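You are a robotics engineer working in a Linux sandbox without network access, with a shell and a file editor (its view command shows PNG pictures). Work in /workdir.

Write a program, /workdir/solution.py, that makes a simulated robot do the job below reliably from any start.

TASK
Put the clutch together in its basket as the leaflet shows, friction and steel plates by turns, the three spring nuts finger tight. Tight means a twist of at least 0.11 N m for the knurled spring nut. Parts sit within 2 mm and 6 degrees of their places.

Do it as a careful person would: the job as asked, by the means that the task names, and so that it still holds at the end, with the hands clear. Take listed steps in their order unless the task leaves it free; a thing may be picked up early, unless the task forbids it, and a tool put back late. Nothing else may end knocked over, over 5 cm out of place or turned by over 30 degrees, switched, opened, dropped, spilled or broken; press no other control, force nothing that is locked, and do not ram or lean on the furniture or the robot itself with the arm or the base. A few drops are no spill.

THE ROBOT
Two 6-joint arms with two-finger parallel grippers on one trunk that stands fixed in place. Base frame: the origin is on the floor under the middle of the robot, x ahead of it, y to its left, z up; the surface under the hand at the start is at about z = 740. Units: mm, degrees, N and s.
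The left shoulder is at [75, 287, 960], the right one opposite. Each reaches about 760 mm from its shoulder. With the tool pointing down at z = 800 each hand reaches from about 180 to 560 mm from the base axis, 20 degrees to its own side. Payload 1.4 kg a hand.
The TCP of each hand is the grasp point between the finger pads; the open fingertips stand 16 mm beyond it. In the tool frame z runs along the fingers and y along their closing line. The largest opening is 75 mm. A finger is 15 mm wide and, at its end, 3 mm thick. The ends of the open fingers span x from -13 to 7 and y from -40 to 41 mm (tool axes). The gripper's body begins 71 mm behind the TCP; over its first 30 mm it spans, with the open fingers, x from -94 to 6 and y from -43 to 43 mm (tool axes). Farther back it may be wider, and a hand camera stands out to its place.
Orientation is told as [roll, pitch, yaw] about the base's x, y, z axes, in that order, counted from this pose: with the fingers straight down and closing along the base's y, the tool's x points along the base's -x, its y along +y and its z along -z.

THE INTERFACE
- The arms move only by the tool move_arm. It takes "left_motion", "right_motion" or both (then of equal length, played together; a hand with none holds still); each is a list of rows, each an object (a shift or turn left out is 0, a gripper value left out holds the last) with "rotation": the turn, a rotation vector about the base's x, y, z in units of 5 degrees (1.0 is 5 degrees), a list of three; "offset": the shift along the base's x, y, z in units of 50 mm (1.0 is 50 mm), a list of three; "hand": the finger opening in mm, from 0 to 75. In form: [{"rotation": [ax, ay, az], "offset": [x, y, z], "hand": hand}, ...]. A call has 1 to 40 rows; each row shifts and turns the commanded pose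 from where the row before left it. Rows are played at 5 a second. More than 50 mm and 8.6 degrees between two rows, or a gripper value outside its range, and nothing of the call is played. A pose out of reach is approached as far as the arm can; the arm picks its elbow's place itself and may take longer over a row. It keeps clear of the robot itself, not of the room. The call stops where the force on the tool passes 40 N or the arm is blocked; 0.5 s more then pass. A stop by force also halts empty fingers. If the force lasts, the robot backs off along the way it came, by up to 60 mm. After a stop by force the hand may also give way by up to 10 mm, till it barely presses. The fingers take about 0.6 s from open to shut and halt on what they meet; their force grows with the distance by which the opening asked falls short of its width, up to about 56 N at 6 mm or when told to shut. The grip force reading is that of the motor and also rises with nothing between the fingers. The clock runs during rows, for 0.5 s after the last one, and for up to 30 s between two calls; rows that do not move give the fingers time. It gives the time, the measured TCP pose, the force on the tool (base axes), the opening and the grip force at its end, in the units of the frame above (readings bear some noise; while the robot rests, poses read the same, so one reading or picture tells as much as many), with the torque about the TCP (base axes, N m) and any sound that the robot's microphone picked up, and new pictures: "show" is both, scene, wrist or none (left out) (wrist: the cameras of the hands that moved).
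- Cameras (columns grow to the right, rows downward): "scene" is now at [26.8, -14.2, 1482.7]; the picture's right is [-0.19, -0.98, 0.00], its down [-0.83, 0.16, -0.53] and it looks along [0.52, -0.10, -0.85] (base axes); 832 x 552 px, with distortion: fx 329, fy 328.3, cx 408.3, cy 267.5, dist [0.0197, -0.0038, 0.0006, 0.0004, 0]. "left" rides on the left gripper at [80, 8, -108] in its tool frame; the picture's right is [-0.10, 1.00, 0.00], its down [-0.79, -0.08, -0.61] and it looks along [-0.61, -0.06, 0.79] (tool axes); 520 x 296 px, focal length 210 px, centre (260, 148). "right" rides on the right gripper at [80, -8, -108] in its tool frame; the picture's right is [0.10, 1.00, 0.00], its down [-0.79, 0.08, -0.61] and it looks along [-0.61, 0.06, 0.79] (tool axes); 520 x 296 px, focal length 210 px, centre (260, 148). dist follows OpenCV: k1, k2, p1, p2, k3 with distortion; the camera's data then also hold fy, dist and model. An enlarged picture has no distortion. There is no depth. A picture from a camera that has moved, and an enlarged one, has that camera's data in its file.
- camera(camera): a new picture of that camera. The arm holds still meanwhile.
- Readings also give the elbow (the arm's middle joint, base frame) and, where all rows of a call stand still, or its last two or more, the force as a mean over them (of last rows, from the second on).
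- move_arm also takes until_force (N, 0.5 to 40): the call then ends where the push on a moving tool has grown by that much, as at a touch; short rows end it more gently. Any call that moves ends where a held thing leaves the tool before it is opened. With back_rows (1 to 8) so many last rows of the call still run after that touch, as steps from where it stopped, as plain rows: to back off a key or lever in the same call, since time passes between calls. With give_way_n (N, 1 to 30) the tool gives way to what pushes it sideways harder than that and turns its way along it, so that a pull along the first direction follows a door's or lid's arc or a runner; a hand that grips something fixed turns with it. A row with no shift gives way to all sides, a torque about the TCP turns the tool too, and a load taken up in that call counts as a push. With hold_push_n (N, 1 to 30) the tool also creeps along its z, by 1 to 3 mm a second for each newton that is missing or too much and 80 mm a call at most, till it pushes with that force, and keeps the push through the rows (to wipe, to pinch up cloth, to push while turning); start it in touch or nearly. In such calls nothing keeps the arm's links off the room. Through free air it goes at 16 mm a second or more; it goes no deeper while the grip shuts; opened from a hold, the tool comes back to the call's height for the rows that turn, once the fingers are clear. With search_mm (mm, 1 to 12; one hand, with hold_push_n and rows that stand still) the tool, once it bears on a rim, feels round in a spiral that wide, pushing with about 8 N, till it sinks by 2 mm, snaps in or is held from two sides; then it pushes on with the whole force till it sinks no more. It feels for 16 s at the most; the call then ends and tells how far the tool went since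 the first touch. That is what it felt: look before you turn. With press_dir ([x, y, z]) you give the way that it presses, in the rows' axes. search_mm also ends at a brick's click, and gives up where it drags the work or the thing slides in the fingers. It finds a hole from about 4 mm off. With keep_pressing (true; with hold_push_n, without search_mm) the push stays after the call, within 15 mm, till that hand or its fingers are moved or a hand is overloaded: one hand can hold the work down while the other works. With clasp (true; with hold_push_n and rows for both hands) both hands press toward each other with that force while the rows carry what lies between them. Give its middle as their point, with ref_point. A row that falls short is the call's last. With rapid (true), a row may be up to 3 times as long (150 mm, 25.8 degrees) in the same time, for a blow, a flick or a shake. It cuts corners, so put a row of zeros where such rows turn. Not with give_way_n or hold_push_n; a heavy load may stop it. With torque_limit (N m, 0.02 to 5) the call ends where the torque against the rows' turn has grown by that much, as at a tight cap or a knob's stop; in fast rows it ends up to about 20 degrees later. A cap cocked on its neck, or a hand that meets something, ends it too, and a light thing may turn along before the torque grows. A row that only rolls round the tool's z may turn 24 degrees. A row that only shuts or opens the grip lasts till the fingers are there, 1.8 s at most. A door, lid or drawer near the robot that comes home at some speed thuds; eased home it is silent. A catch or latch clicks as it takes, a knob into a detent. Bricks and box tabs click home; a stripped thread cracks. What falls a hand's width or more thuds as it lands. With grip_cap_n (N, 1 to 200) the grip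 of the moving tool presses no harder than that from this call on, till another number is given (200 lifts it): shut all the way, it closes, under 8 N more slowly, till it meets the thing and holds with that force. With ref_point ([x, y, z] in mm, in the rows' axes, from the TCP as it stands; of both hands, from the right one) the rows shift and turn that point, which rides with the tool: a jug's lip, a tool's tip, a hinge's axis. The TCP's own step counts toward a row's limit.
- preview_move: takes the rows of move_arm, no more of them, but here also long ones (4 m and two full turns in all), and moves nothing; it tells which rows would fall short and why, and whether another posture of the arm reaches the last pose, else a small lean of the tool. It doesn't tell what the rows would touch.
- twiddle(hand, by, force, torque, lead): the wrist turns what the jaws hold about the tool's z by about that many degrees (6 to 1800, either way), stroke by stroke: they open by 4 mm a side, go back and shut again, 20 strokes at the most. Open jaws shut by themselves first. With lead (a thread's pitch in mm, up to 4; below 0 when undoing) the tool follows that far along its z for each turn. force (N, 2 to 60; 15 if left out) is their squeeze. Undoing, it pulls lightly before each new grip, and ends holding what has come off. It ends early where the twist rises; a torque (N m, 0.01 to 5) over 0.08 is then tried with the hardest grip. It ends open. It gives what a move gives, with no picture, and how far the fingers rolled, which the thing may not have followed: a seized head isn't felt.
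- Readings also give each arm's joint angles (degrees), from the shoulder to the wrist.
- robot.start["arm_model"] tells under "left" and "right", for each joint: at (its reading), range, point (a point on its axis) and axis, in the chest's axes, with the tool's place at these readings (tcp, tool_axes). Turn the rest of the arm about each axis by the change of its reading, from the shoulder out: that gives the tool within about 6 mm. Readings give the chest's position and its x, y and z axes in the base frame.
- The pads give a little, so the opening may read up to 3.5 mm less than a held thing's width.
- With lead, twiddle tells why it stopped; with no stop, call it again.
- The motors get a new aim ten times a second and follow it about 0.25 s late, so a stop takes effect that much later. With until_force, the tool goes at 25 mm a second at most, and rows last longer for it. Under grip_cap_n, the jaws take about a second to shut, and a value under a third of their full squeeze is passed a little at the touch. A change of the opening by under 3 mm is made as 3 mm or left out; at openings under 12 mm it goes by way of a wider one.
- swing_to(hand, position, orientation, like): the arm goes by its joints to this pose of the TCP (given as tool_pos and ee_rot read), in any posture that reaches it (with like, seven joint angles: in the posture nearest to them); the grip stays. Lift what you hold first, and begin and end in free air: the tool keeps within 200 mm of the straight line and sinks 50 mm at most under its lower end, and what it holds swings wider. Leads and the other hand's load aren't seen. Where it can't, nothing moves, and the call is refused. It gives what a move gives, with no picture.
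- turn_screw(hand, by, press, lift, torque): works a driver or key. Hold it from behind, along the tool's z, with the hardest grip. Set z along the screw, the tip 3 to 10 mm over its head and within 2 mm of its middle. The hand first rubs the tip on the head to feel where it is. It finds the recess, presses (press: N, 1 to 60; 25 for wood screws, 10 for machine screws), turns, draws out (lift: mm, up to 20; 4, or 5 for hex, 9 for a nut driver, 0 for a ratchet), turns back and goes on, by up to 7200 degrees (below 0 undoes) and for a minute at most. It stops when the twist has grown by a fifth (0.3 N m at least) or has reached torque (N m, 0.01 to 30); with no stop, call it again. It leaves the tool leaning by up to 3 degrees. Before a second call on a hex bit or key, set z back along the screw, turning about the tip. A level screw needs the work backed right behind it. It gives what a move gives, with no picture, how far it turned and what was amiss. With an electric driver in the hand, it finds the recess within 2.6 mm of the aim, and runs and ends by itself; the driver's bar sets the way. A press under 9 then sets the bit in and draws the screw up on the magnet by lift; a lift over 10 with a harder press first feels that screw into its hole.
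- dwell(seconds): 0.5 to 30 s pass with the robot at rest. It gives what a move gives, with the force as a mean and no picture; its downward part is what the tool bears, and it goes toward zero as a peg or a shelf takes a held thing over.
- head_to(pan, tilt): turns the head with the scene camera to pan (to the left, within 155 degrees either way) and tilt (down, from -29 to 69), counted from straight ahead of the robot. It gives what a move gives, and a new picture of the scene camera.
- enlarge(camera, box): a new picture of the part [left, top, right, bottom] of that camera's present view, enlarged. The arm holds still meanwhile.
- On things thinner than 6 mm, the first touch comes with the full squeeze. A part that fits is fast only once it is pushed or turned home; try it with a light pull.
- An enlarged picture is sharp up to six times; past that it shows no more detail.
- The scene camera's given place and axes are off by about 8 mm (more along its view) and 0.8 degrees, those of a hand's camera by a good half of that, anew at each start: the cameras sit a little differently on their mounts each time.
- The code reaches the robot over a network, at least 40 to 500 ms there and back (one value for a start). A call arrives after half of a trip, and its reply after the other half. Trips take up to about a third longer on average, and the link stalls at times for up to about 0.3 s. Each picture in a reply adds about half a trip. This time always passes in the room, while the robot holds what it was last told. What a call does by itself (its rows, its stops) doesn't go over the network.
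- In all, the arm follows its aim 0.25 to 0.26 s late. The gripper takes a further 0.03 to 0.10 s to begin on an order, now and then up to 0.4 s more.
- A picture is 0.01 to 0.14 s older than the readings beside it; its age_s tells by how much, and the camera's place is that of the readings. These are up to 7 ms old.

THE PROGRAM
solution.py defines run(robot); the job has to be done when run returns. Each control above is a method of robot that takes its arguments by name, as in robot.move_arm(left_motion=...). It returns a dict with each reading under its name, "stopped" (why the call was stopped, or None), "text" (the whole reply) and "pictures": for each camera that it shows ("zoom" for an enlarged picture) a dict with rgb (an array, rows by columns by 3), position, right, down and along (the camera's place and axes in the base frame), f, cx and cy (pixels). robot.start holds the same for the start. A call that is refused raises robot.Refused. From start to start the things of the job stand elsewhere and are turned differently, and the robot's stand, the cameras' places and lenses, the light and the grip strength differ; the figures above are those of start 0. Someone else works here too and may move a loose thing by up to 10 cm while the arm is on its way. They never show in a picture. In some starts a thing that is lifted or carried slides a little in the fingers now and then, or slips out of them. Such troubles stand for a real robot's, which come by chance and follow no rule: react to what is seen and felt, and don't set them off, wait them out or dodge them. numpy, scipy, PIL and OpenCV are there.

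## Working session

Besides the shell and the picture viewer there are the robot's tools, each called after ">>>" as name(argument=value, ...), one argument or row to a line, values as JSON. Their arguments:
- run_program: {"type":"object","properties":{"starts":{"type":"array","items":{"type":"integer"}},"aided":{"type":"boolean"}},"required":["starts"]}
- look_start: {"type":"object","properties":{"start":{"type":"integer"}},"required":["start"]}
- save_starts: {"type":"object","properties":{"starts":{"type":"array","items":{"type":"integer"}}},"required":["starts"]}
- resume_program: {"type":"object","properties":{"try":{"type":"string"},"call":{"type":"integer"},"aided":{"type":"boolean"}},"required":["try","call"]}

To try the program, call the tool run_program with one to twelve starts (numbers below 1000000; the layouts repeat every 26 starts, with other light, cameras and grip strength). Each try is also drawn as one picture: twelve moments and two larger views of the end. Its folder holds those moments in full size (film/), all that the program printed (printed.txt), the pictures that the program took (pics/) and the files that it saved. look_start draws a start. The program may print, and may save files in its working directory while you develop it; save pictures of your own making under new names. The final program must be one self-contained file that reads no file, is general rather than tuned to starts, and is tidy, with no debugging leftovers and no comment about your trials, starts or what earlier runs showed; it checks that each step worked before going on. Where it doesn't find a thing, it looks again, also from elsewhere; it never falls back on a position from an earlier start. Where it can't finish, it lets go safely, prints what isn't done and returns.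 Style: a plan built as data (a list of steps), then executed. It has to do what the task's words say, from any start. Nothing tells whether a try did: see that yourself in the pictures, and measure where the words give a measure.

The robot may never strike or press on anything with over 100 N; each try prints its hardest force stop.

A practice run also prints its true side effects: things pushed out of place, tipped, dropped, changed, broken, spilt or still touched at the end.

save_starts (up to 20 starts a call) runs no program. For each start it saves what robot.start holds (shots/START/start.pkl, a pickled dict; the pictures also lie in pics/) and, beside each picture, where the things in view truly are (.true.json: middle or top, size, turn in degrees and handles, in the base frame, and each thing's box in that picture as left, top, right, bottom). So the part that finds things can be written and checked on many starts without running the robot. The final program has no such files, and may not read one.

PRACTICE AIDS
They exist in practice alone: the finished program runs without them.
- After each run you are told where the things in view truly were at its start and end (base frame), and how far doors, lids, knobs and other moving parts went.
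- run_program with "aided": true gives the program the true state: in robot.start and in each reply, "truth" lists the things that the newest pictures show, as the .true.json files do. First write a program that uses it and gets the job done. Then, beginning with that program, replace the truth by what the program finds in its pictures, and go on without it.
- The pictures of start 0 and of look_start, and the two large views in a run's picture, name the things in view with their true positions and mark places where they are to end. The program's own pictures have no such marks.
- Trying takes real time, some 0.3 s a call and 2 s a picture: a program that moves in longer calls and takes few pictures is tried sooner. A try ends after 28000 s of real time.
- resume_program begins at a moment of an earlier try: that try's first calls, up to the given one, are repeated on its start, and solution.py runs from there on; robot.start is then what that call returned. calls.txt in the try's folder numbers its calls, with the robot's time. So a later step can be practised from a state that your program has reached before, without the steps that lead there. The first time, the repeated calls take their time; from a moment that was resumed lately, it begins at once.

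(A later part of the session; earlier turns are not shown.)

```bash
cd /workdir && ls -R dev | head -50 && cat dev/kin.py dev/base.py dev/shape.py
```

```text
dev:
arm1.py
arm2.py
arm3.py
arm4.pkl
base.py
e1.py
e2.py
e3.py
e4.py
e5.py
env.py
fit.py
kin.py
m2.py
meas0.py
meas1.py
mont.py
shape.py
t1.py
import numpy as np, math
from scipy.spatial.transform import Rotation as Rot
R0 = np.diag([-1.0, 1.0, -1.0])
def rv(v):
    return Rot.from_rotvec(np.asarray(v, float)).as_matrix()
def logr(R):
    return Rot.from_matrix(R).as_rotvec()
def rpy(a):
    return Rot.from_euler('xyz', a, degrees=True).as_matrix() @ R0
def to_rpy(R):
    return Rot.from_matrix(R @ R0).as_euler('xyz', degrees=True)
def tool(az, tilt):
    return rpy([0, -tilt, az])
USED = [0, 1, 3, 4, 5, 6]
class Chain:
    def __init__(s, m, chest):
        s.at = np.array(m['at'])[USED]; s.lim = np.array(m['range'])[USED]
        s.pt = np.array(m['point'])[USED] + chest
        s.ax = np.array(m['axis'])[USED]; s.ax /= np.linalg.norm(s.ax, axis=1)[:, None]
        s.tcp = np.array(m['tcp']) + chest
        s.R = Rot.from_matrix(np.array(m['tool_axes']).T).as_matrix()
    def fk(s, q, jac=False):
        R = np.eye(3); t = np.zeros(3); P = []; A = []
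        Rs = Rot.from_rotvec(s.ax * np.radians(q - s.at)[:, None]).as_matrix()
        for i in range(6):
            P.append(R @ s.pt[i] + t); A.append(R @ s.ax[i])
            t = t + R @ (s.pt[i] - Rs[i] @ s.pt[i]); R = R @ Rs[i]
        p = R @ s.tcp + t
        if jac:
            A = np.array(A); P = np.array(P)
            return p, R @ s.R, np.vstack([np.cross(A, p - P).T, A.T]) * math.pi / 180
        return p, R @ s.R
    def ik(s, p, R, q=None, elbow=14.0):
        q = s.at.copy() if q is None else np.array(q, float)
        lo = s.lim[:, 0].copy(); lo[2] = elbow
        for _ in range(60):
            a, B, J = s.fk(q, True)
            e = np.r_[p - a, logr(R @ B.T) * 200]; J[3:] *= 200
            if np.abs(e).max() < 0.005: break
            d = np.linalg.solve(J.T @ J + 0.01 * np.eye(6), J.T @ e)
            q = np.clip(q + d * min(1, 25 / np.abs(d).max()), lo, s.lim[:, 1])
        return q, np.linalg.norm(e)
from PIL import Image
import pickle
np.set_printoptions(precision=2, suppress=True, linewidth=200)
class Rig:
    def __init__(s, robot):
        s.robot = robot; s.last = robot.start
        s.cmd = {h: s.pose(h) for h in ('left', 'right')}
        if 'arm_model' in robot.start:
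            s.chain = {h: Chain(robot.start['arm_model'][h], np.array(robot.start['chest position'])) for h in ('left', 'right')}
    def pose(s, h):
        return np.array(s.last[h + '_tool_pos']), rpy(s.last[h + '_ee_rot'])
    def q(s, h): return np.array(s.last[h + '_joint angles'])[USED]
    def rows(s, a, b, step=40, turn=7, n=1, hand=None):
        d = b[0] - a[0]; w = np.degrees(logr(b[1] @ a[1].T))
        n = max(n, int(np.ceil(np.linalg.norm(d) / step)), int(np.ceil(np.linalg.norm(w) / turn)))
        r = {'offset': list(d / n / 50), 'rotation': list(w / n / 5)}
        if hand is not None: r['hand'] = hand
        return [dict(r) for _ in range(n)]
    def go(s, h, p, R, step=40, turn=7, hand=None, **kw):
        b = (np.array(p, float), R)
        s.last = s.robot.move_arm(**{h + '_motion': s.rows(s.cmd[h], b, step, turn, hand=hand)}, **kw)
        s.cmd[h] = b
        return s.last
    def err(s, h):
        p, R = s.pose(h)
        return p - s.cmd[h][0], np.degrees(logr(R @ s.cmd[h][1].T))
def sv(r, n, k='zoom'):
    p = r['pictures'][k]
    Image.fromarray(p['rgb']).save(n + '.png')
    pickle.dump(p, open(n + '.pkl', 'wb'))
def proj(c, P):
    d = np.atleast_2d(P) - c['position']
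    x, y, z = d @ c['right'], d @ c['down'], d @ c['along']
    return np.c_[c['cx'] + c['f'] * x / z, c['cy'] + c.get('fy', c['f']) * y / z], z
def zoom(robot, cam, c, P, size, name):
    uv, z = proj(c, np.array(P, float)); u, v = uv[0]
    H, W = c['rgb'].shape[:2]
    w = max(W / 12, size / 2 * c['f'] / z[0]); h = w * H / W
    u = np.clip(u, w, W - w); v = np.clip(v, h, H - h)
    r = robot.enlarge(camera=cam, box=[int(u - w), int(v - h), int(u + w), int(v + h)])
    sv(r, name); return r
CAM = {'left': np.array([80, 8, -108.]), 'right': np.array([80, -8, -108.])}
def aim(h, P, az, tilt, dist, up=18):
    R = tool(az, tilt)
    a = np.radians(37.7 - up)
    return np.array(P) - R @ (CAM[h] + dist * np.array([-np.sin(a), 0, np.cos(a)])), R
import cv2
def unit(v):
    return v / np.linalg.norm(v, axis=-1, keepdims=True)
def polar(r, deg, z=0.0):
    return np.array([r * math.cos(math.radians(deg)), r * math.sin(math.radians(deg)), z])
def frame(p=(0, 0, 0), R=np.eye(3)):
    T = np.eye(4); T[:3, :3] = R; T[:3, 3] = p
    return T
def upright(p, yaw=0.0):
    return frame(p, rv([0, 0, math.radians(yaw)]))
inv = np.linalg.inv
UP = np.array([0.0, 0.0, 1.0])
def put(T, P):
    return P @ T[:3, :3].T + T[:3, 3]

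class Cyl:
    def __init__(self, r, z0, z1, at=(0, 0, 0), cut=False):
        self.r, self.z0, self.z1, self.at, self.cut = r, z0, z1, np.array(at, float), cut
    def covers(self, x, y):
        return (x - self.at[0]) ** 2 + (y - self.at[1]) ** 2 < self.r ** 2
    def edges(self, like=None):
        n = int(14 + 3.2 * (like or self).r)
        a = (np.arange(n) + 0.37) * 2 * math.pi / n
        out, along = np.c_[np.cos(a), np.sin(a), 0 * a], np.c_[-np.sin(a), np.cos(a), 0 * a]
        return [(self.at + self.r * out + z * UP, along) for z in (self.z0, self.z1)]

class Bar:
    def __init__(self, deg, r0, r1, width, z0, z1, cut=False, side=0.0):
        self.u, self.v = polar(1, deg), polar(1, deg + 90)
        self.r0, self.r1, self.half, self.z0, self.z1, self.cut, self.side = r0, r1, width / 2, z0, z1, cut, side
    def covers(self, x, y):
        u, v = x * self.u[0] + y * self.u[1], x * self.v[0] + y * self.v[1]
        return (u > self.r0) & (u < self.r1) & (np.abs(v - self.side) < self.half)
    def lines(self):
        c = [r * self.u + (w * self.half + self.side) * self.v for r, w in ((self.r0, -1), (self.r1, -1), (self.r1, 1), (self.r0, 1))]
        L = [(c[i] + z * UP, c[i - 1] + z * UP) for i in range(4) for z in (self.z0, self.z1)]
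        return L + [(p + self.z0 * UP, p + self.z1 * UP) for p in c]
    def edges(self, like=None):
        out = []
        for (a, b), (c, d) in zip(self.lines(), (like or self).lines()):
            n = int(1 + np.linalg.norm(d - c) / (1.2 if np.linalg.norm(d - c) < 30 else 2.5))
            out.append((a + np.outer((np.arange(n) + 0.5) / n, b - a), np.tile(unit(b - a), (n, 1))))
        return out

class Posts:
    """Upright edges that lie where a slot cuts a round wall."""
    cut = False
    def __init__(self, deg, r, width, z0, z1):
        self.z0, self.z1 = z0, z1
        self.at = [polar(math.sqrt(r * r - width * width / 4), deg) + s * polar(width / 2, deg + 90) for s in (-1, 1)]
    def covers(self, x, y):
        return np.zeros(np.shape(x), bool)
    def edges(self, like=None):
        n = int(((like or self).z1 - (like or self).z0) / 1.5)
        z = self.z0 + (np.arange(n) + 0.5) / n * (self.z1 - self.z0)
        return [(p + np.outer(z, UP), np.tile(UP, (n, 1))) for p in self.at]

class Shape:
    CELL = 0.25
    def __init__(self, solids, marks=()):
        self.solids = solids
        P, T = (np.vstack(a) for a in zip(*[e for s in solids for e in s.edges()]))
        a = unit(np.cross(T, np.where(np.abs(T[:, 2:]) > 0.5, [1.0, 0, 0], UP)))
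        ang = (np.arange(12) + 0.5) * math.pi / 6
        D = a[:, None] * np.cos(ang)[:, None] + np.cross(T, a)[:, None] * np.sin(ang)[:, None]
        full = self.inside(P[:, None] + 0.2 * D)
        n = full.sum(1)
        self.keep = ((n >= 2) & (n <= 4)) | ((n >= 8) & (n <= 10))
        free = unit((D * ~full[..., None]).sum(1) + 1e-9)
        self.P, self.T, self.free = P[self.keep], T[self.keep], free[self.keep]
        for p, t in marks:
            self.P, self.T, self.free = np.vstack([self.P, p]), np.vstack([self.T, t]), np.vstack([self.free, 0 * p + UP])
        self.size = np.abs(self.P[:, :2]).max() + 1
        self.top = self.P[:, 2].max()
        g = np.arange(-self.size, self.size, self.CELL) + self.CELL / 2
        X, Y = np.meshgrid(g, g, indexing='ij')
        self.lo, self.hi = np.full(X.shape, 1e3, 'f4'), np.full(X.shape, -1e3, 'f4')
        for s in solids:
            m = s.covers(X, Y)
            if s.cut:
                self.hi[m] = np.minimum(self.hi[m], s.z0)
            else:
                self.hi[m], self.lo[m] = np.maximum(self.hi[m], s.z1), np.minimum(self.lo[m], s.z0)
    def inside(self, P):
        full = np.zeros(P.shape[:-1], bool)
        for s in self.solids:
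            m = s.covers(P[..., 0], P[..., 1]) & (P[..., 2] > s.z0) & (P[..., 2] < s.z1)
            full = full & ~m if s.cut else full | m
        return full
    def outline(self, eye, solids=None, keep=None):
        """Edge points with their directions and their open side, with the flanks of the round pieces as seen from eye."""
        P, F = [np.zeros((0, 3))], [np.zeros((0, 3))]
        for s, like in zip(solids or self.solids, self.solids):
            if isinstance(s, Cyl) and not s.cut and like.z1 - like.z0 > 2.5:
                d = (eye - s.at)[:2]
                n = int((like.z1 - like.z0) / 1.0)
                z = s.z0 + (np.arange(n) + 0.5) / n * (s.z1 - s.z0)
                for sign in (-1, 1):
                    out = polar(1, math.degrees(math.atan2(d[1], d[0]) + sign * math.acos(min(1, s.r / np.linalg.norm(d)))))
                    P.append(s.at + s.r * out + np.outer(z, UP)); F.append(np.tile(out, (n, 1)))
        P, F = np.vstack(P), np.vstack(F)
        if keep is None: keep = self.inside(P - 0.2 * F) & ~self.inside(P + 0.2 * F)
        self.flank = keep
        return np.vstack([self.P, P[keep]]), np.vstack([self.T, 0 * P[keep] + UP]), np.vstack([self.free, F[keep]])
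    def hides(self, P, eye):
        """Which of the points P the shape hides from eye (both in its own frame)."""
        D = unit(eye - P) + 1e-9
        a, b = (np.array([-self.size, -self.size, -0.1]) - P) / D, (np.array([self.size, self.size, self.top]) - P) / D
        t0, t1 = np.maximum(np.minimum(a, b).max(1), 0.3), np.maximum(a, b).min(1)
        hidden = np.zeros(len(P), bool)
        k = np.flatnonzero(t1 > t0)
        if len(k):
            t = np.minimum(t0[k, None] + np.arange(0, (t1 - t0)[k].max(), 0.9), t1[k, None]).astype('f4')
            P, D = P[k].astype('f4'), D[k].astype('f4')
            i, j = (np.clip(((P[:, c, None] + t * D[:, c, None] + self.size) / self.CELL).astype(int), 0, len(self.lo) - 1) for c in (0, 1))
            z = P[:, 2, None] + t * D[:, 2, None]
            hidden[k] = ((z > self.lo[i, j]) & (z < self.hi[i, j])).any(1)
        return hidden

SIX, THREE = range(30, 390, 60), (0, 120, 240)
DIM = dict(
 basket=dict(base=68, bz=11.4, fr=60.1, f0=32.4, floor=36, wi=55, wo=60.15, top=59.1, slot=13.2, mouth=15.4, step=57.2, sr=7, sz=50.4, tr=5.4, tz=52, kr=9.8, kw=4.1, kz=47.1),
 hub=dict(fr=53, fz=4, do=37, dz=17, to=36.05, tz=18.25, di=29.45, gr=33.05, gw=9.1, gm=10.8, br=14, bz=11, bore=7.4, kr=10.25, kw=4.8, pc=22.5, pr=4.5, pz=38.3, sr=2.9, top=50.3),
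 steel=dict(ro=54, ri=37.75, t=1.9, tr=33.75, tw=8.15),
 friction=dict(ro=54, ri=41.5, t=3.2, tr=59.9, tw=12.1, z0=0.6, z1=2.5),
 pressure=dict(ro=53.5, t=4.1, ri=49.1, rr=52.3, rz=6.2, kr=7.95, top=19.2, pc=22.5, hr=5.05, bw=3, bz=6.15),
 spring=dict(ro=7.5, ri=5.3, top=20), nut=dict(ro=9, ri=3.5, top=13))
def solids(kind, d):
    d = type('D', (), d)
    if kind == 'basket':
        return ([Cyl(d.wo, d.floor, d.top), Cyl(d.wi, d.floor, d.top, cut=True)] + [Bar(a, 50, 65, d.slot, d.floor, d.step, True) for a in SIX] + [Bar(a, 50, 65, d.mouth, d.step, d.top, True) for a in SIX]
            + [Posts(a, r, d.slot, d.floor, d.step) for a in SIX for r in (d.wi, d.wo)]
            + [Bar(0, -d.base, d.base, 2 * d.base, 0, d.bz), Cyl(d.fr, d.f0, d.floor), Cyl(d.sr, d.floor, d.sz), Cyl(d.tr, d.sz, d.tz)] + [Bar(a + 60, 5, d.kr, d.kw, d.floor, d.kz) for a in THREE])
    if kind == 'hub':
        return ([Cyl(d.do, d.fz, d.dz), Cyl(d.to, d.dz, d.tz), Cyl(d.di, d.fz, d.tz, cut=True)] + [Bar(a, d.gr, 40, d.gw, d.fz, d.dz, True) for a in SIX] + [Bar(a, d.gr, 40, d.gm, d.dz, d.tz, True) for a in SIX]
            + [Posts(a, d.do, d.gw, d.fz, d.dz) for a in SIX]
            + [Cyl(d.fr, 0, d.fz), Cyl(d.br, d.fz, d.bz), Cyl(d.bore, 0, d.bz, cut=True)] + [Bar(a + 60, 5, d.kr, d.kw, 0, d.bz, True) for a in THREE]
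            + [Cyl(d.pr, d.fz, d.pz, polar(d.pc, a)) for a in THREE] + [Cyl(d.sr, d.pz, d.top, polar(d.pc, a)) for a in THREE])
    if kind == 'steel':
        return [Cyl(d.ro, 0, d.t), Cyl(d.ri, 0, d.t, cut=True)] + [Bar(a, d.tr, 40, d.tw, 0, d.t) for a in SIX]
    if kind == 'friction':
        return [Cyl(d.ro, 0, d.t), Cyl(d.ri, 0, d.t, cut=True)] + [Bar(a, 50, d.tr, d.tw, d.z0, d.z1) for a in SIX]
    if kind == 'pressure':
        return ([Cyl(d.ro, 0, d.t), Cyl(d.rr, d.t, d.rz), Cyl(d.ri, d.t, d.rz, cut=True), Cyl(d.kr, d.t, d.top)] + [Cyl(d.hr, 0, d.t, polar(d.pc, a), True) for a in THREE]
            + [Bar(a + 60, 5, 51, d.bw, d.t, d.bz) for a in THREE])
    return [Cyl(d.ro, 0, d.top), Cyl(d.ri, 0, d.top, cut=True)]
```

```bash
cd /workdir && cat dev/fit.py dev/env.py dev/mont.py
```

```text
def nudge(x, pivot):
    """The motion that turns by x[3:] (degrees) about pivot and shifts by x[:3]."""
    R = rv(np.radians(x[3:]))
    return frame(pivot - R @ pivot + x[:3], R)

def spread(shift, turn):
    return np.diag(np.r_[np.broadcast_to(shift, 3), np.broadcast_to(turn, 3)]).astype(float)

class Pose:
    """A frame known up to a small motion basis @ z about pivot, z being standard normal; it may ride on a parent."""
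    def __init__(self, T, basis=None, pivot=None, parent=None):
        self.T0, self.parent = T.copy(), parent
        self.basis = np.zeros((6, 0)) if basis is None else basis
        self.pivot = T[:3, 3].copy() if pivot is None else np.array(pivot, float)
        self.z = np.zeros(self.basis.shape[1])
        self.cov = np.eye(len(self.z))
    def motion(self):
        own = nudge(self.basis @ self.z, self.pivot)
        return own if self.parent is None else self.parent.motion() @ own
    @property
    def T(self):
        return self.motion() @ self.T0
    def line(self):
        return [self] + (self.parent.line() if self.parent else [])
    def rates(self, W, G):
        """How fast the points W move along G with each component of z."""
        return np.c_[G, np.cross(W - put(self.motion(), self.pivot), G) * (math.pi / 180)] @ self.basis

class Body:
    def __init__(self, kind, pose):
        self.kind, self.shape, self.pose = kind, SHAPES[kind], pose

class View:
    def __init__(self, pic, pose=None):
        self.rgb = pic['rgb']
        self.img = cv2.GaussianBlur(np.sqrt(self.rgb.astype('f4') + 8) * 16, (0, 0), 0.9)
        self.f, self.c = np.array([pic['f'], pic.get('fy', pic['f'])]), np.array([pic['cx'], pic['cy']]) - 0.5
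        self.pose = pose or Pose(told(pic))
        self.maps = None
    def local(self, P):
        T = self.pose.T
        return (P - T[:3, 3]) @ T[:3, :3]
    def pixel(self, P):
        Q = self.local(P)
        return self.c + self.f * Q[..., :2] / np.maximum(Q[..., 2:], 1)
    def within(self, uv, margin):
        return ((uv > margin) & (uv < np.array(self.img.shape[1::-1]) - 1 - margin)).all(-1)
    def peaks(self, uv, normal, reach):
        """Offsets and strengths of the three clearest edges across each point."""
        s = np.arange(-reach - 2, reach + 3)
        total = 0
        for t in (-1.5, 0, 1.5):
            xy = ((uv + t * normal[:, ::-1] * [-1, 1])[:, None] + s[:, None] * normal[:, None]).astype('f4')
            total = total + cv2.remap(self.img, xy[..., 0], xy[..., 1], cv2.INTER_LINEAR, borderMode=cv2.BORDER_REPLICATE)
        g = np.linalg.norm(total[:, 2:] - total[:, :-2], axis=2) / (6 * math.sqrt(3))
        a, b, c = g[:, :-2], g[:, 1:-1], g[:, 2:]
        near = cv2.dilate(g, np.ones((1, 9), 'u1'))[:, 1:-1]
        good = np.where((b >= a) & (b > c) & (b > 0.3 * near) & (b > 1), b, 0)
        off = s[2:-2] + np.clip(0.5 * (a - c) / np.minimum(a - 2 * b + c, -1e-6), -1, 1)
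        k = np.argsort(-good, axis=1)[:, :3]
        return np.take_along_axis(off, k, 1), np.take_along_axis(good, k, 1)
    def edge_maps(self):
        """How clearly an edge runs through each place of the picture at half size, for eight directions."""
        if self.maps is None:
            gx, gy = (cv2.Sobel(self.img, cv2.CV_32F, a, 1 - a) / 8 for a in (1, 0))
            xx, xy, yy = (gx * gx).mean(2), (gx * gy).mean(2), (gy * gy).mean(2)
            self.maps = []
            for i in range(8):
                c, s = math.cos(i * math.pi / 8), math.sin(i * math.pi / 8)
                g = np.maximum(c * c * xx + 2 * c * s * xy + s * s * yy, 0)
                m = (g / (xx + yy + 1e-6)) ** 4 * g / (g + 6)
                m = cv2.resize(cv2.GaussianBlur(m, (0, 0), 1.6), None, fx=0.5, fy=0.5, interpolation=cv2.INTER_AREA)
                self.maps.append(m - 0.7 * cv2.blur(m, (15, 15)))
        return self.maps
    def slide(self, uv, normal, reach):
        """The mean edge score of these points for every shift within reach, in steps of two pixels."""
        r = int(reach / 2) + 1
        k = np.round(np.arctan2(normal[:, 1], normal[:, 0]) / math.pi * 8).astype(int) % 8
        score = np.zeros((2 * r + 1, 2 * r + 1), 'f4')
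        inside = self.within(uv, 0)
        for i, m in enumerate(self.edge_maps()):
            m = cv2.copyMakeBorder(m, r, r + 1, r, r + 1, cv2.BORDER_CONSTANT, value=0)
            for u, v in np.round(uv[(k == i) & inside] / 2 - 0.25).astype(int):
                score += m[v:v + 2 * r + 1, u:u + 2 * r + 1]
        g = 2.0 * np.arange(-r, r + 1)
        return score / max(inside.sum(), 0.7 * len(uv), 1), np.stack(np.meshgrid(g, g), -1)

def told(pic):
    return frame(pic['position'], Rot.from_matrix(np.c_[pic['right'], pic['down'], pic['along']]).as_matrix())

class Sight:
    """The edge points of a body that a view shows."""
    def __init__(self, view, body, screens, most=700):
        self.view, self.body = view, body
        eye, T = view.pose.T[:3, 3], body.pose.T
        P, D, F = body.shape.outline(put(inv(T), eye))
        W = put(T, P + 0.35 * F)
        k = np.flatnonzero(view.within(view.pixel(W), 3) & (view.local(W)[:, 2] > 30))
        k = k[::1 + len(k) // (2 * most)]
        for other in screens:
            back = inv(other.pose.T)
            k = k[~other.shape.hides(put(back, W[k]), put(back, eye))]
        self.P, self.D = P[k], D[k]
    def project(self):
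        T = self.body.pose.T
        W = put(T, self.P)
        uv = self.view.pixel(W)
        t = self.view.pixel(W + 0.1 * self.D @ T[:3, :3].T) - uv
        return W, uv, unit(t[:, ::-1] * [1, -1] + 1e-9)
    def rates(self, W, normal, poses):
        """How fast the points move along normal (pixels) with the z of these poses."""
        Q = self.view.local(W)
        n = normal * self.view.f / Q[:, 2:]
        G = np.c_[n, -(n * Q[:, :2]).sum(1) / Q[:, 2]] @ self.view.pose.T[:3, :3].T
        signs = [(p in self.body.pose.line()) - (p in self.view.pose.line()) for p in poses]
        return np.hstack([s * p.rates(W, G) if s else np.zeros((len(W), len(p.z))) for s, p in zip(signs, poses)])
    def match(self, reach, sigma):
        W, uv, normal = self.project()
        off, strength = self.view.peaks(uv, normal, reach)
        w = strength / (strength + 3) * np.exp(-off ** 2 / (2 * sigma ** 2))
        k, every = w.argmax(1), np.arange(len(w))
        return W, normal, off[every, k], w[every, k]
    def score(self):
        return float(self.match(3, 0.9)[3].mean()) if len(self.P) else 0.0

def get_z(poses):
    return np.concatenate([p.z for p in poses])
def set_z(poses, z):
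    for p, part in zip(poses, np.split(z, np.cumsum([len(p.z) for p in poses]))):
        p.z = part

def sights(views, bodies, screens=(), most=700):
    found = [Sight(v, b, list(bodies) + list(screens), most) for v in views for b in bodies]
    return [s for s in found if len(s.P) >= 12]

def refine(seen, poses, sigmas):
    """Draws the model edges onto the picture's edges, with a tolerance (pixels) that narrows from step to step."""
    for sigma in sigmas:
        z = get_z(poses)
        H, g = np.eye(len(z)), -z
        for s in seen:
            W, normal, off, w = s.match(int(2 * sigma + 2), sigma)
            J = s.rates(W, normal, poses)
            w = w / (2 + sigma) ** 2 * 4
            H, g = H + J.T @ (J * w[:, None]), g + J.T @ (off * w)
        set_z(poses, z + np.linalg.solve(H, g))
    cov, at = inv(H), 0
    for p in poses:
        p.cov, at = cov[at:at + len(p.z), at:at + len(p.z)], at + len(p.z)

def total(seen):
    return sum(s.score() * len(s.P) for s in seen) / max(sum(len(s.P) for s in seen), 1)

def search(view, bodies, screens, poses, rng, tries=40, keep=3):
    """Finds the bodies in the view by sliding their edges over it from random guesses, then refines the best guesses."""
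    z0 = get_z(poses)
    seen = sights([view], bodies, screens, 250)
    if not seen:
        return 0.0
    found = []
    for i in range(tries):
        best = max(found, key=lambda f: f[0])[1] if i > tries / 2 else z0
        W = [s.project()[0] for s in seen]
        Ju, Jv = (np.vstack([s.rates(w, np.tile(a, (len(w), 1)), poses) for s, w in zip(seen, W)]).mean(0) for a in np.eye(2))
        A = np.vstack([Ju, Jv])
        S = A @ A.T + 4 * np.eye(2)
        K = A.T @ inv(S)
        z = rng.normal(size=len(z0)) * (0 if i == 0 else 1.1 if best is z0 else 0.5)
        z = best + z - K @ A @ z
        set_z(poses, z)
        if i % 8 == 7:
            seen = sights([view], bodies, screens, 250) or seen
        uv, normal = (np.vstack(a) for a in zip(*[s.project()[1:] for s in seen]))
        step = 1 + len(uv) // 350
        score, shift = view.slide(uv[::step], normal[::step], min(130, 3.3 * math.sqrt(S.diagonal().max())) if best is z0 else 12)
        whole = shift + A @ z
        score = score * (1 - 0.012 * ((whole @ inv(S)) * whole).sum(-1))
        k = np.unravel_index(score.argmax(), score.shape)
        found.append((float(score[k]), z + K @ shift[k]))
    results = []
    for _, z in sorted(found, key=lambda f: -f[0])[:keep]:
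        set_z(poses, z)
        refine(sights([view], bodies, screens, 300), poses, (4, 3, 3, 2, 2))
        seen = sights([view], bodies, screens, 300)
        refine(seen, poses, (2, 1.5, 1.2, 1))
        results.append((total(seen), get_z(poses)))
    score, z = max(results, key=lambda r: r[0])
    set_z(poses, z)
    return score

def draw(view, bodies, screens=(), scale=1):
    im = cv2.resize(view.rgb, None, fx=scale, fy=scale, interpolation=cv2.INTER_CUBIC)
    for s in sights([view], bodies, screens):
        for u, v in (s.project()[1] + 0.5) * scale - 0.5:
            im[int(round(v)), int(round(u))] = (0, 255, 255) if s.body.kind != 'basket' else (255, 255, 0)
    return im
import os
os.environ['OMP_NUM_THREADS']=os.environ['OPENBLAS_NUM_THREADS']='1'
import sys,pickle,time
for f in ('kin','base','shape','fit'): exec(open(f'/workdir/dev/{f}.py').read())
from mont import mont
SHAPES={k:Shape(solids(k,DIM[k])) for k in DIM}
import sys
from PIL import Image
def mont(files,cols,out='/workdir/pics/a.png',scale=1,rot=False):
    ims=[Image.open(f).convert('RGB') if isinstance(f,str) else Image.fromarray(f) for f in files]
    if rot: ims=[m.rotate(180) for m in ims]
    ims=[m.resize((int(m.width*scale),int(m.height*scale)),Image.LANCZOS) for m in ims]
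    w=max(m.width for m in ims);h=max(m.height for m in ims)
    W=Image.new('RGB',(w*cols,h*((len(ims)+cols-1)//cols)))
    for i,m in enumerate(ims): W.paste(m,((i%cols)*w,(i//cols)*h))
    W.save(out)
if __name__=='__main__':
    a=sys.argv; mont(a[4:],int(a[1]),scale=float(a[2]),rot=a[3]=='r')
```

View /workdir/start0/pics/000_scene.png

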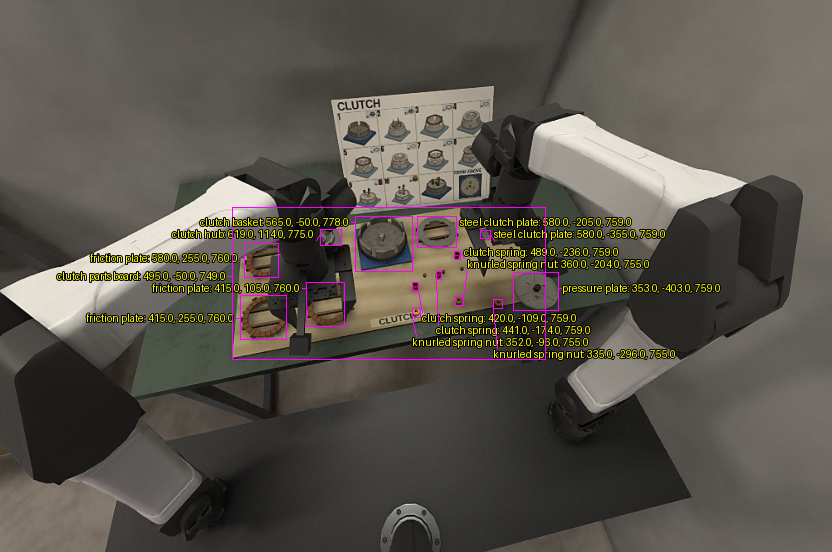

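```bash
cd /workdir && cat dev/arm3.py; echo ------; cat dev/e5.py; echo -----; ls runs runs/006_start4 | head -80; cat shots/0/pics/000_scene.true.json 2>/dev/null | head -c 2500; ls shots/0 shots/0/pics
```

```text
exec(open('env.py').read())
from scipy.optimize import least_squares
import copy
am,out=pickle.load(open('arm4.pkl','rb'))
SIG={'off':[2.5]*6,'base':[8,8,8,.7,.7,.7],'mount':[4,4,4,.6,.6,.6],'tool':[0,0,0,2,2,2],'sag':[0,.5,.5,.5,.3,0],'lash':[.15]*6,'len':[3]*18,'gain':[.5]*6,'ax':[.01]*18}
for hand in ('left','right'):
  c=Chain(am[hand],np.array([0,0,960.]))
  rows=[o for o in out if o[0]==hand and o[4]>0.5]
  pre=[]
  for h,r,T,Tt,sc,cmd in rows:
    q=c.ik(np.array(r[h+'_tool_pos']),rpy(r[h+'_ee_rot']),np.array(r[h+'_joint angles'])[USED])[0]
    p,R,J=c.fk(q,True);g=R@np.array([-44,0,-130.])
    pre.append((q,np.tanh((c.ik(*cmd,q)[0]-q)/.2),(J[2]+np.cross(J[3:].T,g)[:,2])/5,inv(frame(p,R))@T,Tt))
  for terms in (['off','mount','sag','lash'],['off','mount','sag','lash','base'],['off','mount','sag','lash','len'],['off','mount','sag','lash','gain'],['off','mount','sag','lash','tool'],['off','mount','sag','lash','base','len','ax','gain']):
    def res(z):
        d={k:np.zeros(len(v)) for k,v in SIG.items()};i=0
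        for t in terms: d[t]=z[i:i+len(SIG[t])]*SIG[t];i+=len(SIG[t])
        c2=copy.copy(c);dl=np.cumsum(d['len'].reshape(6,3),0);c2.pt=c.pt+np.vstack([[0,0,0],dl[:5]]);c2.tcp=c.tcp+dl[5];c2.ax=unit(c.ax+d['ax'].reshape(6,3))
        E=[]
        for q,s,g,M,Tt in pre:
            T=nudge(d['base'],c.pt[0])@frame(*c2.fk(q+d['off']+d['sag']*g+d['lash']*s+d['gain']*(q-c.at)/100))@nudge(d['tool'],np.zeros(3))@nudge(d['mount'],M[:3,3])@M
            tp=(Tt@inv(M))[:3,3];D=T@inv(Tt)
            E.append(np.r_[put(D,tp)-tp,np.degrees(logr(D[:3,:3]))])
        res.E=np.array(E);res.d=d
        return np.r_[(res.E*[2,2,2,10,10,10]).ravel(),z]
    x=least_squares(res,np.zeros(sum(len(SIG[t]) for t in terms))).x;res(x)
    print(hand,terms[4:],res.E.std(0))
    if terms[-1]=='base' or len(terms)==4: print('    ',{t:res.d[t] for t in terms})
------
def run(robot):
    g = Rig(robot); h='left'; c=g.chain[h]
    P=np.array([570,40,880.]);R=tool(-27,40)
    g.go('right',[250,-500,1000],tool(-20,0))
    g.last=robot.swing_to(hand=h,position=list(P),orientation=list(to_rpy(R))); g.cmd[h]=(P,R)
    def play(qs):
        rows=[]
        for q in qs:
            b=c.fk(q); rows+=g.rows(g.cmd[h],b,49,8.5); g.cmd[h]=b
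        g.last=robot.move_arm(left_motion=rows)
    q0=c.ik(P,R)[0]; q=q0.copy()
    out=open('log.txt','w')
    DB=np.array([.3,1.1,.5,.7,.75,.65])
    def meas():
        return c.ik(*g.pose(h),q0)[0]
    off=g.q(h)-meas()
    for j in range(5):
        J=c.fk(q0,True)[2]; u=J[:3,j]/np.linalg.norm(J[:3,j])
        e=np.eye(6)[j]
        play([q+e*3,q+e*3,q]);a=(q-g.q(h))[j];play([q-e*3,q-e*3,q]);b=(q-g.q(h))[j]
        bias=(a+b)/2; print('joint',j,'band',a,b,file=out)
        for amp in (.8,1,1.2,1.4,1.7,2,2.5,3):
            res=[]
            for s in (1,1,1,-1,-1,-1):
                q[j]=g.q(h)[j]+bias; p0=g.pose(h)[0]
                play([q,q+e*s*amp*DB[j],q]); d=g.pose(h)[0]-p0
                res.append('%5.1f(%.1f)'%(d@u,np.linalg.norm(d-u*(d@u))))
            print(amp,*res,file=out)
    back=np.array([1.2,-3,-2,2.5,2.5,2.5])
    for n in (1,3):
      for k in range(8):
        play([q0+back,q0+back]+[q0+back*(1-(i+1)/n) for i in range(n)])
        print(n,g.pose(h)[0],g.q(h)-q0,file=out)
    out.close()
-----
runs:
002_start0
003_start7
004_start0
005_start4
006_start4
007_start4
008_start4

runs/006_start4:
calls.txt
f0.pkl
f0.png
f1.pkl
f1.png
f2.pkl
f2.png
film
film.png
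l.pkl
l.png
log.pkl
own0.pkl
own0.png
own15.pkl
own15.png
own30.pkl
own30.png
own75.pkl
own75.png
pics
printed.txt
solution.py
{"time_s": 0.0, "things": [{"name": "clutch hub", "centre": [619.0, 114.0, 775.0], "size": [106.0, 106.0, 51.0], "yaw": 101.0, "tilt": 0, "foot_top_z": [749.0, 800.0], "box": [320, 229, 341, 245]}, {"name": "friction plate", "centre": [580.0, 255.0, 760.0], "size": [119.0, 109.0, 4.0], "yaw": -90.0, "tilt": 0, "foot_top_z": [758.0, 761.0], "box": [244, 243, 278, 277]}, {"name": "steel clutch plate", "centre": [580.0, -205.0, 759.0], "size": [108.0, 108.0, 2.0], "yaw": -90.0, "tilt": 0, "foot_top_z": [758.0, 760.0], "box": [417, 216, 456, 247]}, {"name": "friction plate", "centre": [415.0, 255.0, 760.0], "size": [119.0, 109.0, 4.0], "yaw": -90.0, "tilt": 0, "foot_top_z": [758.0, 761.0], "box": [240, 295, 286, 339]}, {"name": "steel clutch plate", "centre": [580.0, -355.0, 759.0], "size": [108.0, 108.0, 2.0], "yaw": -90.0, "tilt": 0, "foot_top_z": [758.0, 760.0], "box": [480, 230, 490, 238]}, {"name": "friction plate", "centre": [415.0, 105.0, 760.0], "size": [119.0, 109.0, 4.0], "yaw": -90.0, "tilt": 0, "foot_top_z": [758.0, 761.0], "box": [306, 282, 344, 326]}, {"name": "pressure plate", "centre": [353.0, -403.0, 759.0], "size": [107.0, 107.0, 20.0], "yaw": -170.0, "tilt": 0, "foot_top_z": [749.0, 769.0], "box": [513, 272, 558, 310]}, {"name": "clutch spring", "centre": [420.0, -109.0, 759.0], "size": [15.0, 15.0, 20.0], "yaw": 171.0, "tilt": 0, "foot_top_z": [749.0, 769.0], "box": [412, 282, 418, 291]}, {"name": "clutch spring", "centre": [441.0, -174.0, 759.0], "size": [15.0, 15.0, 20.0], "yaw": -63.0, "tilt": 0, "foot_top_z": [749.0, 769.0], "box": [436, 271, 441, 279]}, {"name": "clutch spring", "centre": [489.0, -236.0, 759.0], "size": [15.0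, 15.0, 20.0], "yaw": -149.0, "tilt": 0, "foot_top_z": [749.0, 769.0], "box": [454, 251, 460, 259]}, {"name": "knurled spring nut", "centre": [352.0, -96.0, 755.0], "size": [18.0, 18.0, 13.0], "yaw": 162.0, "tilt": 0, "foot_top_z": [749.0, 762.0], "box": [412, 308, 420, 317]}, {"name": "knurled spring nut", "centre": [360.0, -204.0, 755.0], "size": [18.0, 18.0, 13.0], "yaw": -100.0, "tilt": 0, "foot_top_z": [749.0, 762.0], "box": [455, 296, 463, 305]}, {"name": "knurled spring nut", "centre": [335.0, -296.0, 755.0], "size": [18.0, 18.0, 13.0], "yaw": -109.0, "tilt": 0, "foot_top_z": [749.0, 762.0], "box": [493, 299, 502, 308]}, {"name": "clutch parts board", "centre": [495.0, -50.0, 749.0], "size": [760.0, 330.0, 18.0], "yaw": -90.0, "tilt": 0, "foot_top_z": [740.0, 758.0], "box": [232, 207, 545, 359]}, {"name": "cshots/0:
pics
start.pkl

shots/0/pics:
000_left.json
000_left.png
000_left.true.json
000_right.json
000_right.png
000_right.true.json
000_scene.json
000_scene.png
000_scene.true.json
```

```bash
cd /workdir && python -c "
import pickle,json
s=pickle.load(open('shots/0/start.pkl','rb'))
print(s.keys())
print(json.dumps(s['arm_model']['right']))
print({k:(v if k!='rgb' else v.shape) for k,v in s['pictures']['scene'].items()})
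print({k:(v if k!='rgb' else v.shape) for k,v in s['pictures']['right'].items()})
"; ls runs/005_start4
```

```text
dict_keys(['stopped', 'text', 'clock', 'left_tool_pos', 'left_ee_rot', 'left_contact_force', 'left_moment', 'left_width', 'left_gripper_force', 'left_joint angles', 'left_elbow', 'right_tool_pos', 'right_ee_rot', 'right_contact_force', 'right_moment', 'right_width', 'right_gripper_force', 'right_joint angles', 'right_elbow', 'chest position', 'chest axes', 'head pan, tilt', 'pictures', 'arm_model'])
{"at": [10.27, 5.18, 0.0, 99.07, 74.88, 89.47, 10.41], "range": [[-148.0, 173.0], [-88.0, 118.0], [0.0, 0.0], [2.0, 175.0], [-88.0, 88.0], [2.0, 178.0], [-118.0, 118.0]], "point": [[60.0, -300.0, -40.9], [79.7, -296.4, 0.0], [79.7, -296.4, 0.0], [103.1, -292.2, 262.9], [351.3, -247.2, 260.8], [391.3, -240.0, 187.4], [352.9, -246.6, 151.5]], "axis": [[0.0, 0.0, 1.0], [-0.1783, 0.984, 0.0], [0.0, 0.0, 0.0], [-0.1783, 0.984, 0.0], [-0.1783, 0.984, 0.0], [-0.9839, -0.1782, -0.0151], [0.0132, 0.0118, -0.9998]], "slides": [false, false, false, false, false, false, false], "tcp": [310.6, -245.0, 19.9], "tool_axes": [[-0.9999, 0.0025, -0.0132], [0.0023, 0.9999, 0.0118], [0.0132, 0.0118, -0.9998]]}
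{'position': array([  26.8,  -14.2, 1482.7]), 'right': array([-0.1917, -0.9814,  0.    ]), 'down': array([-0.8342,  0.163 , -0.5268]), 'along': array([ 0.517, -0.101, -0.85 ]), 'f': 329.0, 'cx': 408.3, 'cy': 267.5, 'fy': 328.3, 'dist': array([ 0.0197, -0.0038,  0.0006,  0.0004,  0.    ]), 'model': 'radial', 'age_s': 0.045, 'rgb': (552, 832, 3)}
{'position': array([ 229.8, -254.2, 1087.3]), 'right': array([-0.0942,  0.9954,  0.0118]), 'down': array([0.7797, 0.0664, 0.6227]), 'along': array([ 0.6191,  0.0679, -0.7824]), 'f': 209.6, 'cx': 260.0, 'cy': 148.0, 'age_s': 0.041, 'rgb': (296, 520, 3)}
calls.txt
film
film.png
pics
printed.txt
s.pkl
s.png
s_all.pkl
s_all.png
s_basket.pkl
s_basket.png
s_fric.pkl
s_fric.png
s_fric2.pkl
s_fric2.png
s_hub.pkl
s_hub.png
s_nut.pkl
s_nut.png
s_pp.pkl
s_pp.png
s_spring.pkl
s_spring.png
s_steel.pkl
s_steel.png
solution.py
w_basket0.pkl
w_basket0.png
w_basket1.pkl
w_basket1.png
w_basket2.pkl
w_basket2.png
w_fric0.pkl
w_fric0.png
w_fric1.pkl
w_fric1.png
w_hub0.pkl
w_hub0.png
w_hub1.pkl
w_hub1.png
w_hub2.pkl
w_hub2.png
w_nut0.pkl
w_nut0.png
w_nut1.pkl
w_nut1.png
w_pp0.pkl
w_pp0.png
w_pp1.pkl
w_pp1.png
w_spring0.pkl
w_spring0.png
w_spring1.pkl
w_spring1.png
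w_steel0.pkl
w_steel0.png
w_steel1.pkl
w_steel1.png
z_basket0.pkl
z_basket0.png
z_basket1.pkl
z_basket1.png
z_basket2.pkl
z_basket2.png
z_fric0.pkl
z_fric0.png
z_fric1.pkl
z_fric1.png
z_hub0.pkl
z_hub0.png
z_hub1.pkl
z_hub1.png
z_hub2.pkl
z_hub2.png
z_nut0.pkl
z_nut0.png
z_nut1.pkl
z_nut1.png
z_pp0.pkl
z_pp0.png
z_pp1.pkl
z_pp1.png
z_spring0.pkl
z_spring0.png
z_spring1.pkl
z_spring1.png
z_steel0.pkl
z_steel0.png
z_steel1.pkl
z_steel1.png
zz_basket0.pkl
zz_basket0.png
zz_basket1.pkl
zz_basket1.png
zz_basket2.pkl
zz_basket2.png
zz_fric0.pkl
zz_fric0.png
zz_fric1.pkl
zz_fric1.png
zz_hub0.pkl
zz_hub0.png
zz_hub1.pkl
zz_hub1.png
zz_hub2.pkl
zz_hub2.png
zz_pp0.pkl
zz_pp0.png
zz_pp1.pkl
zz_pp1.png
zz_steel0.pkl
zz_steel0.png
zz_steel1.pkl
zz_steel1.png
```

```bash
cd /workdir && python dev/mont.py 3 1 r runs/005_start4/z_basket0.png runs/005_start4/z_hub0.png runs/005_start4/z_fric0.png runs/005_start4/z_steel0.png runs/005_start4/z_pp0.png runs/005_start4/z_nut0.png runs/005_start4/z_spring0.png runs/006_start4/own75.png runs/006_start4/own15.png
```

```text
(no output)
```

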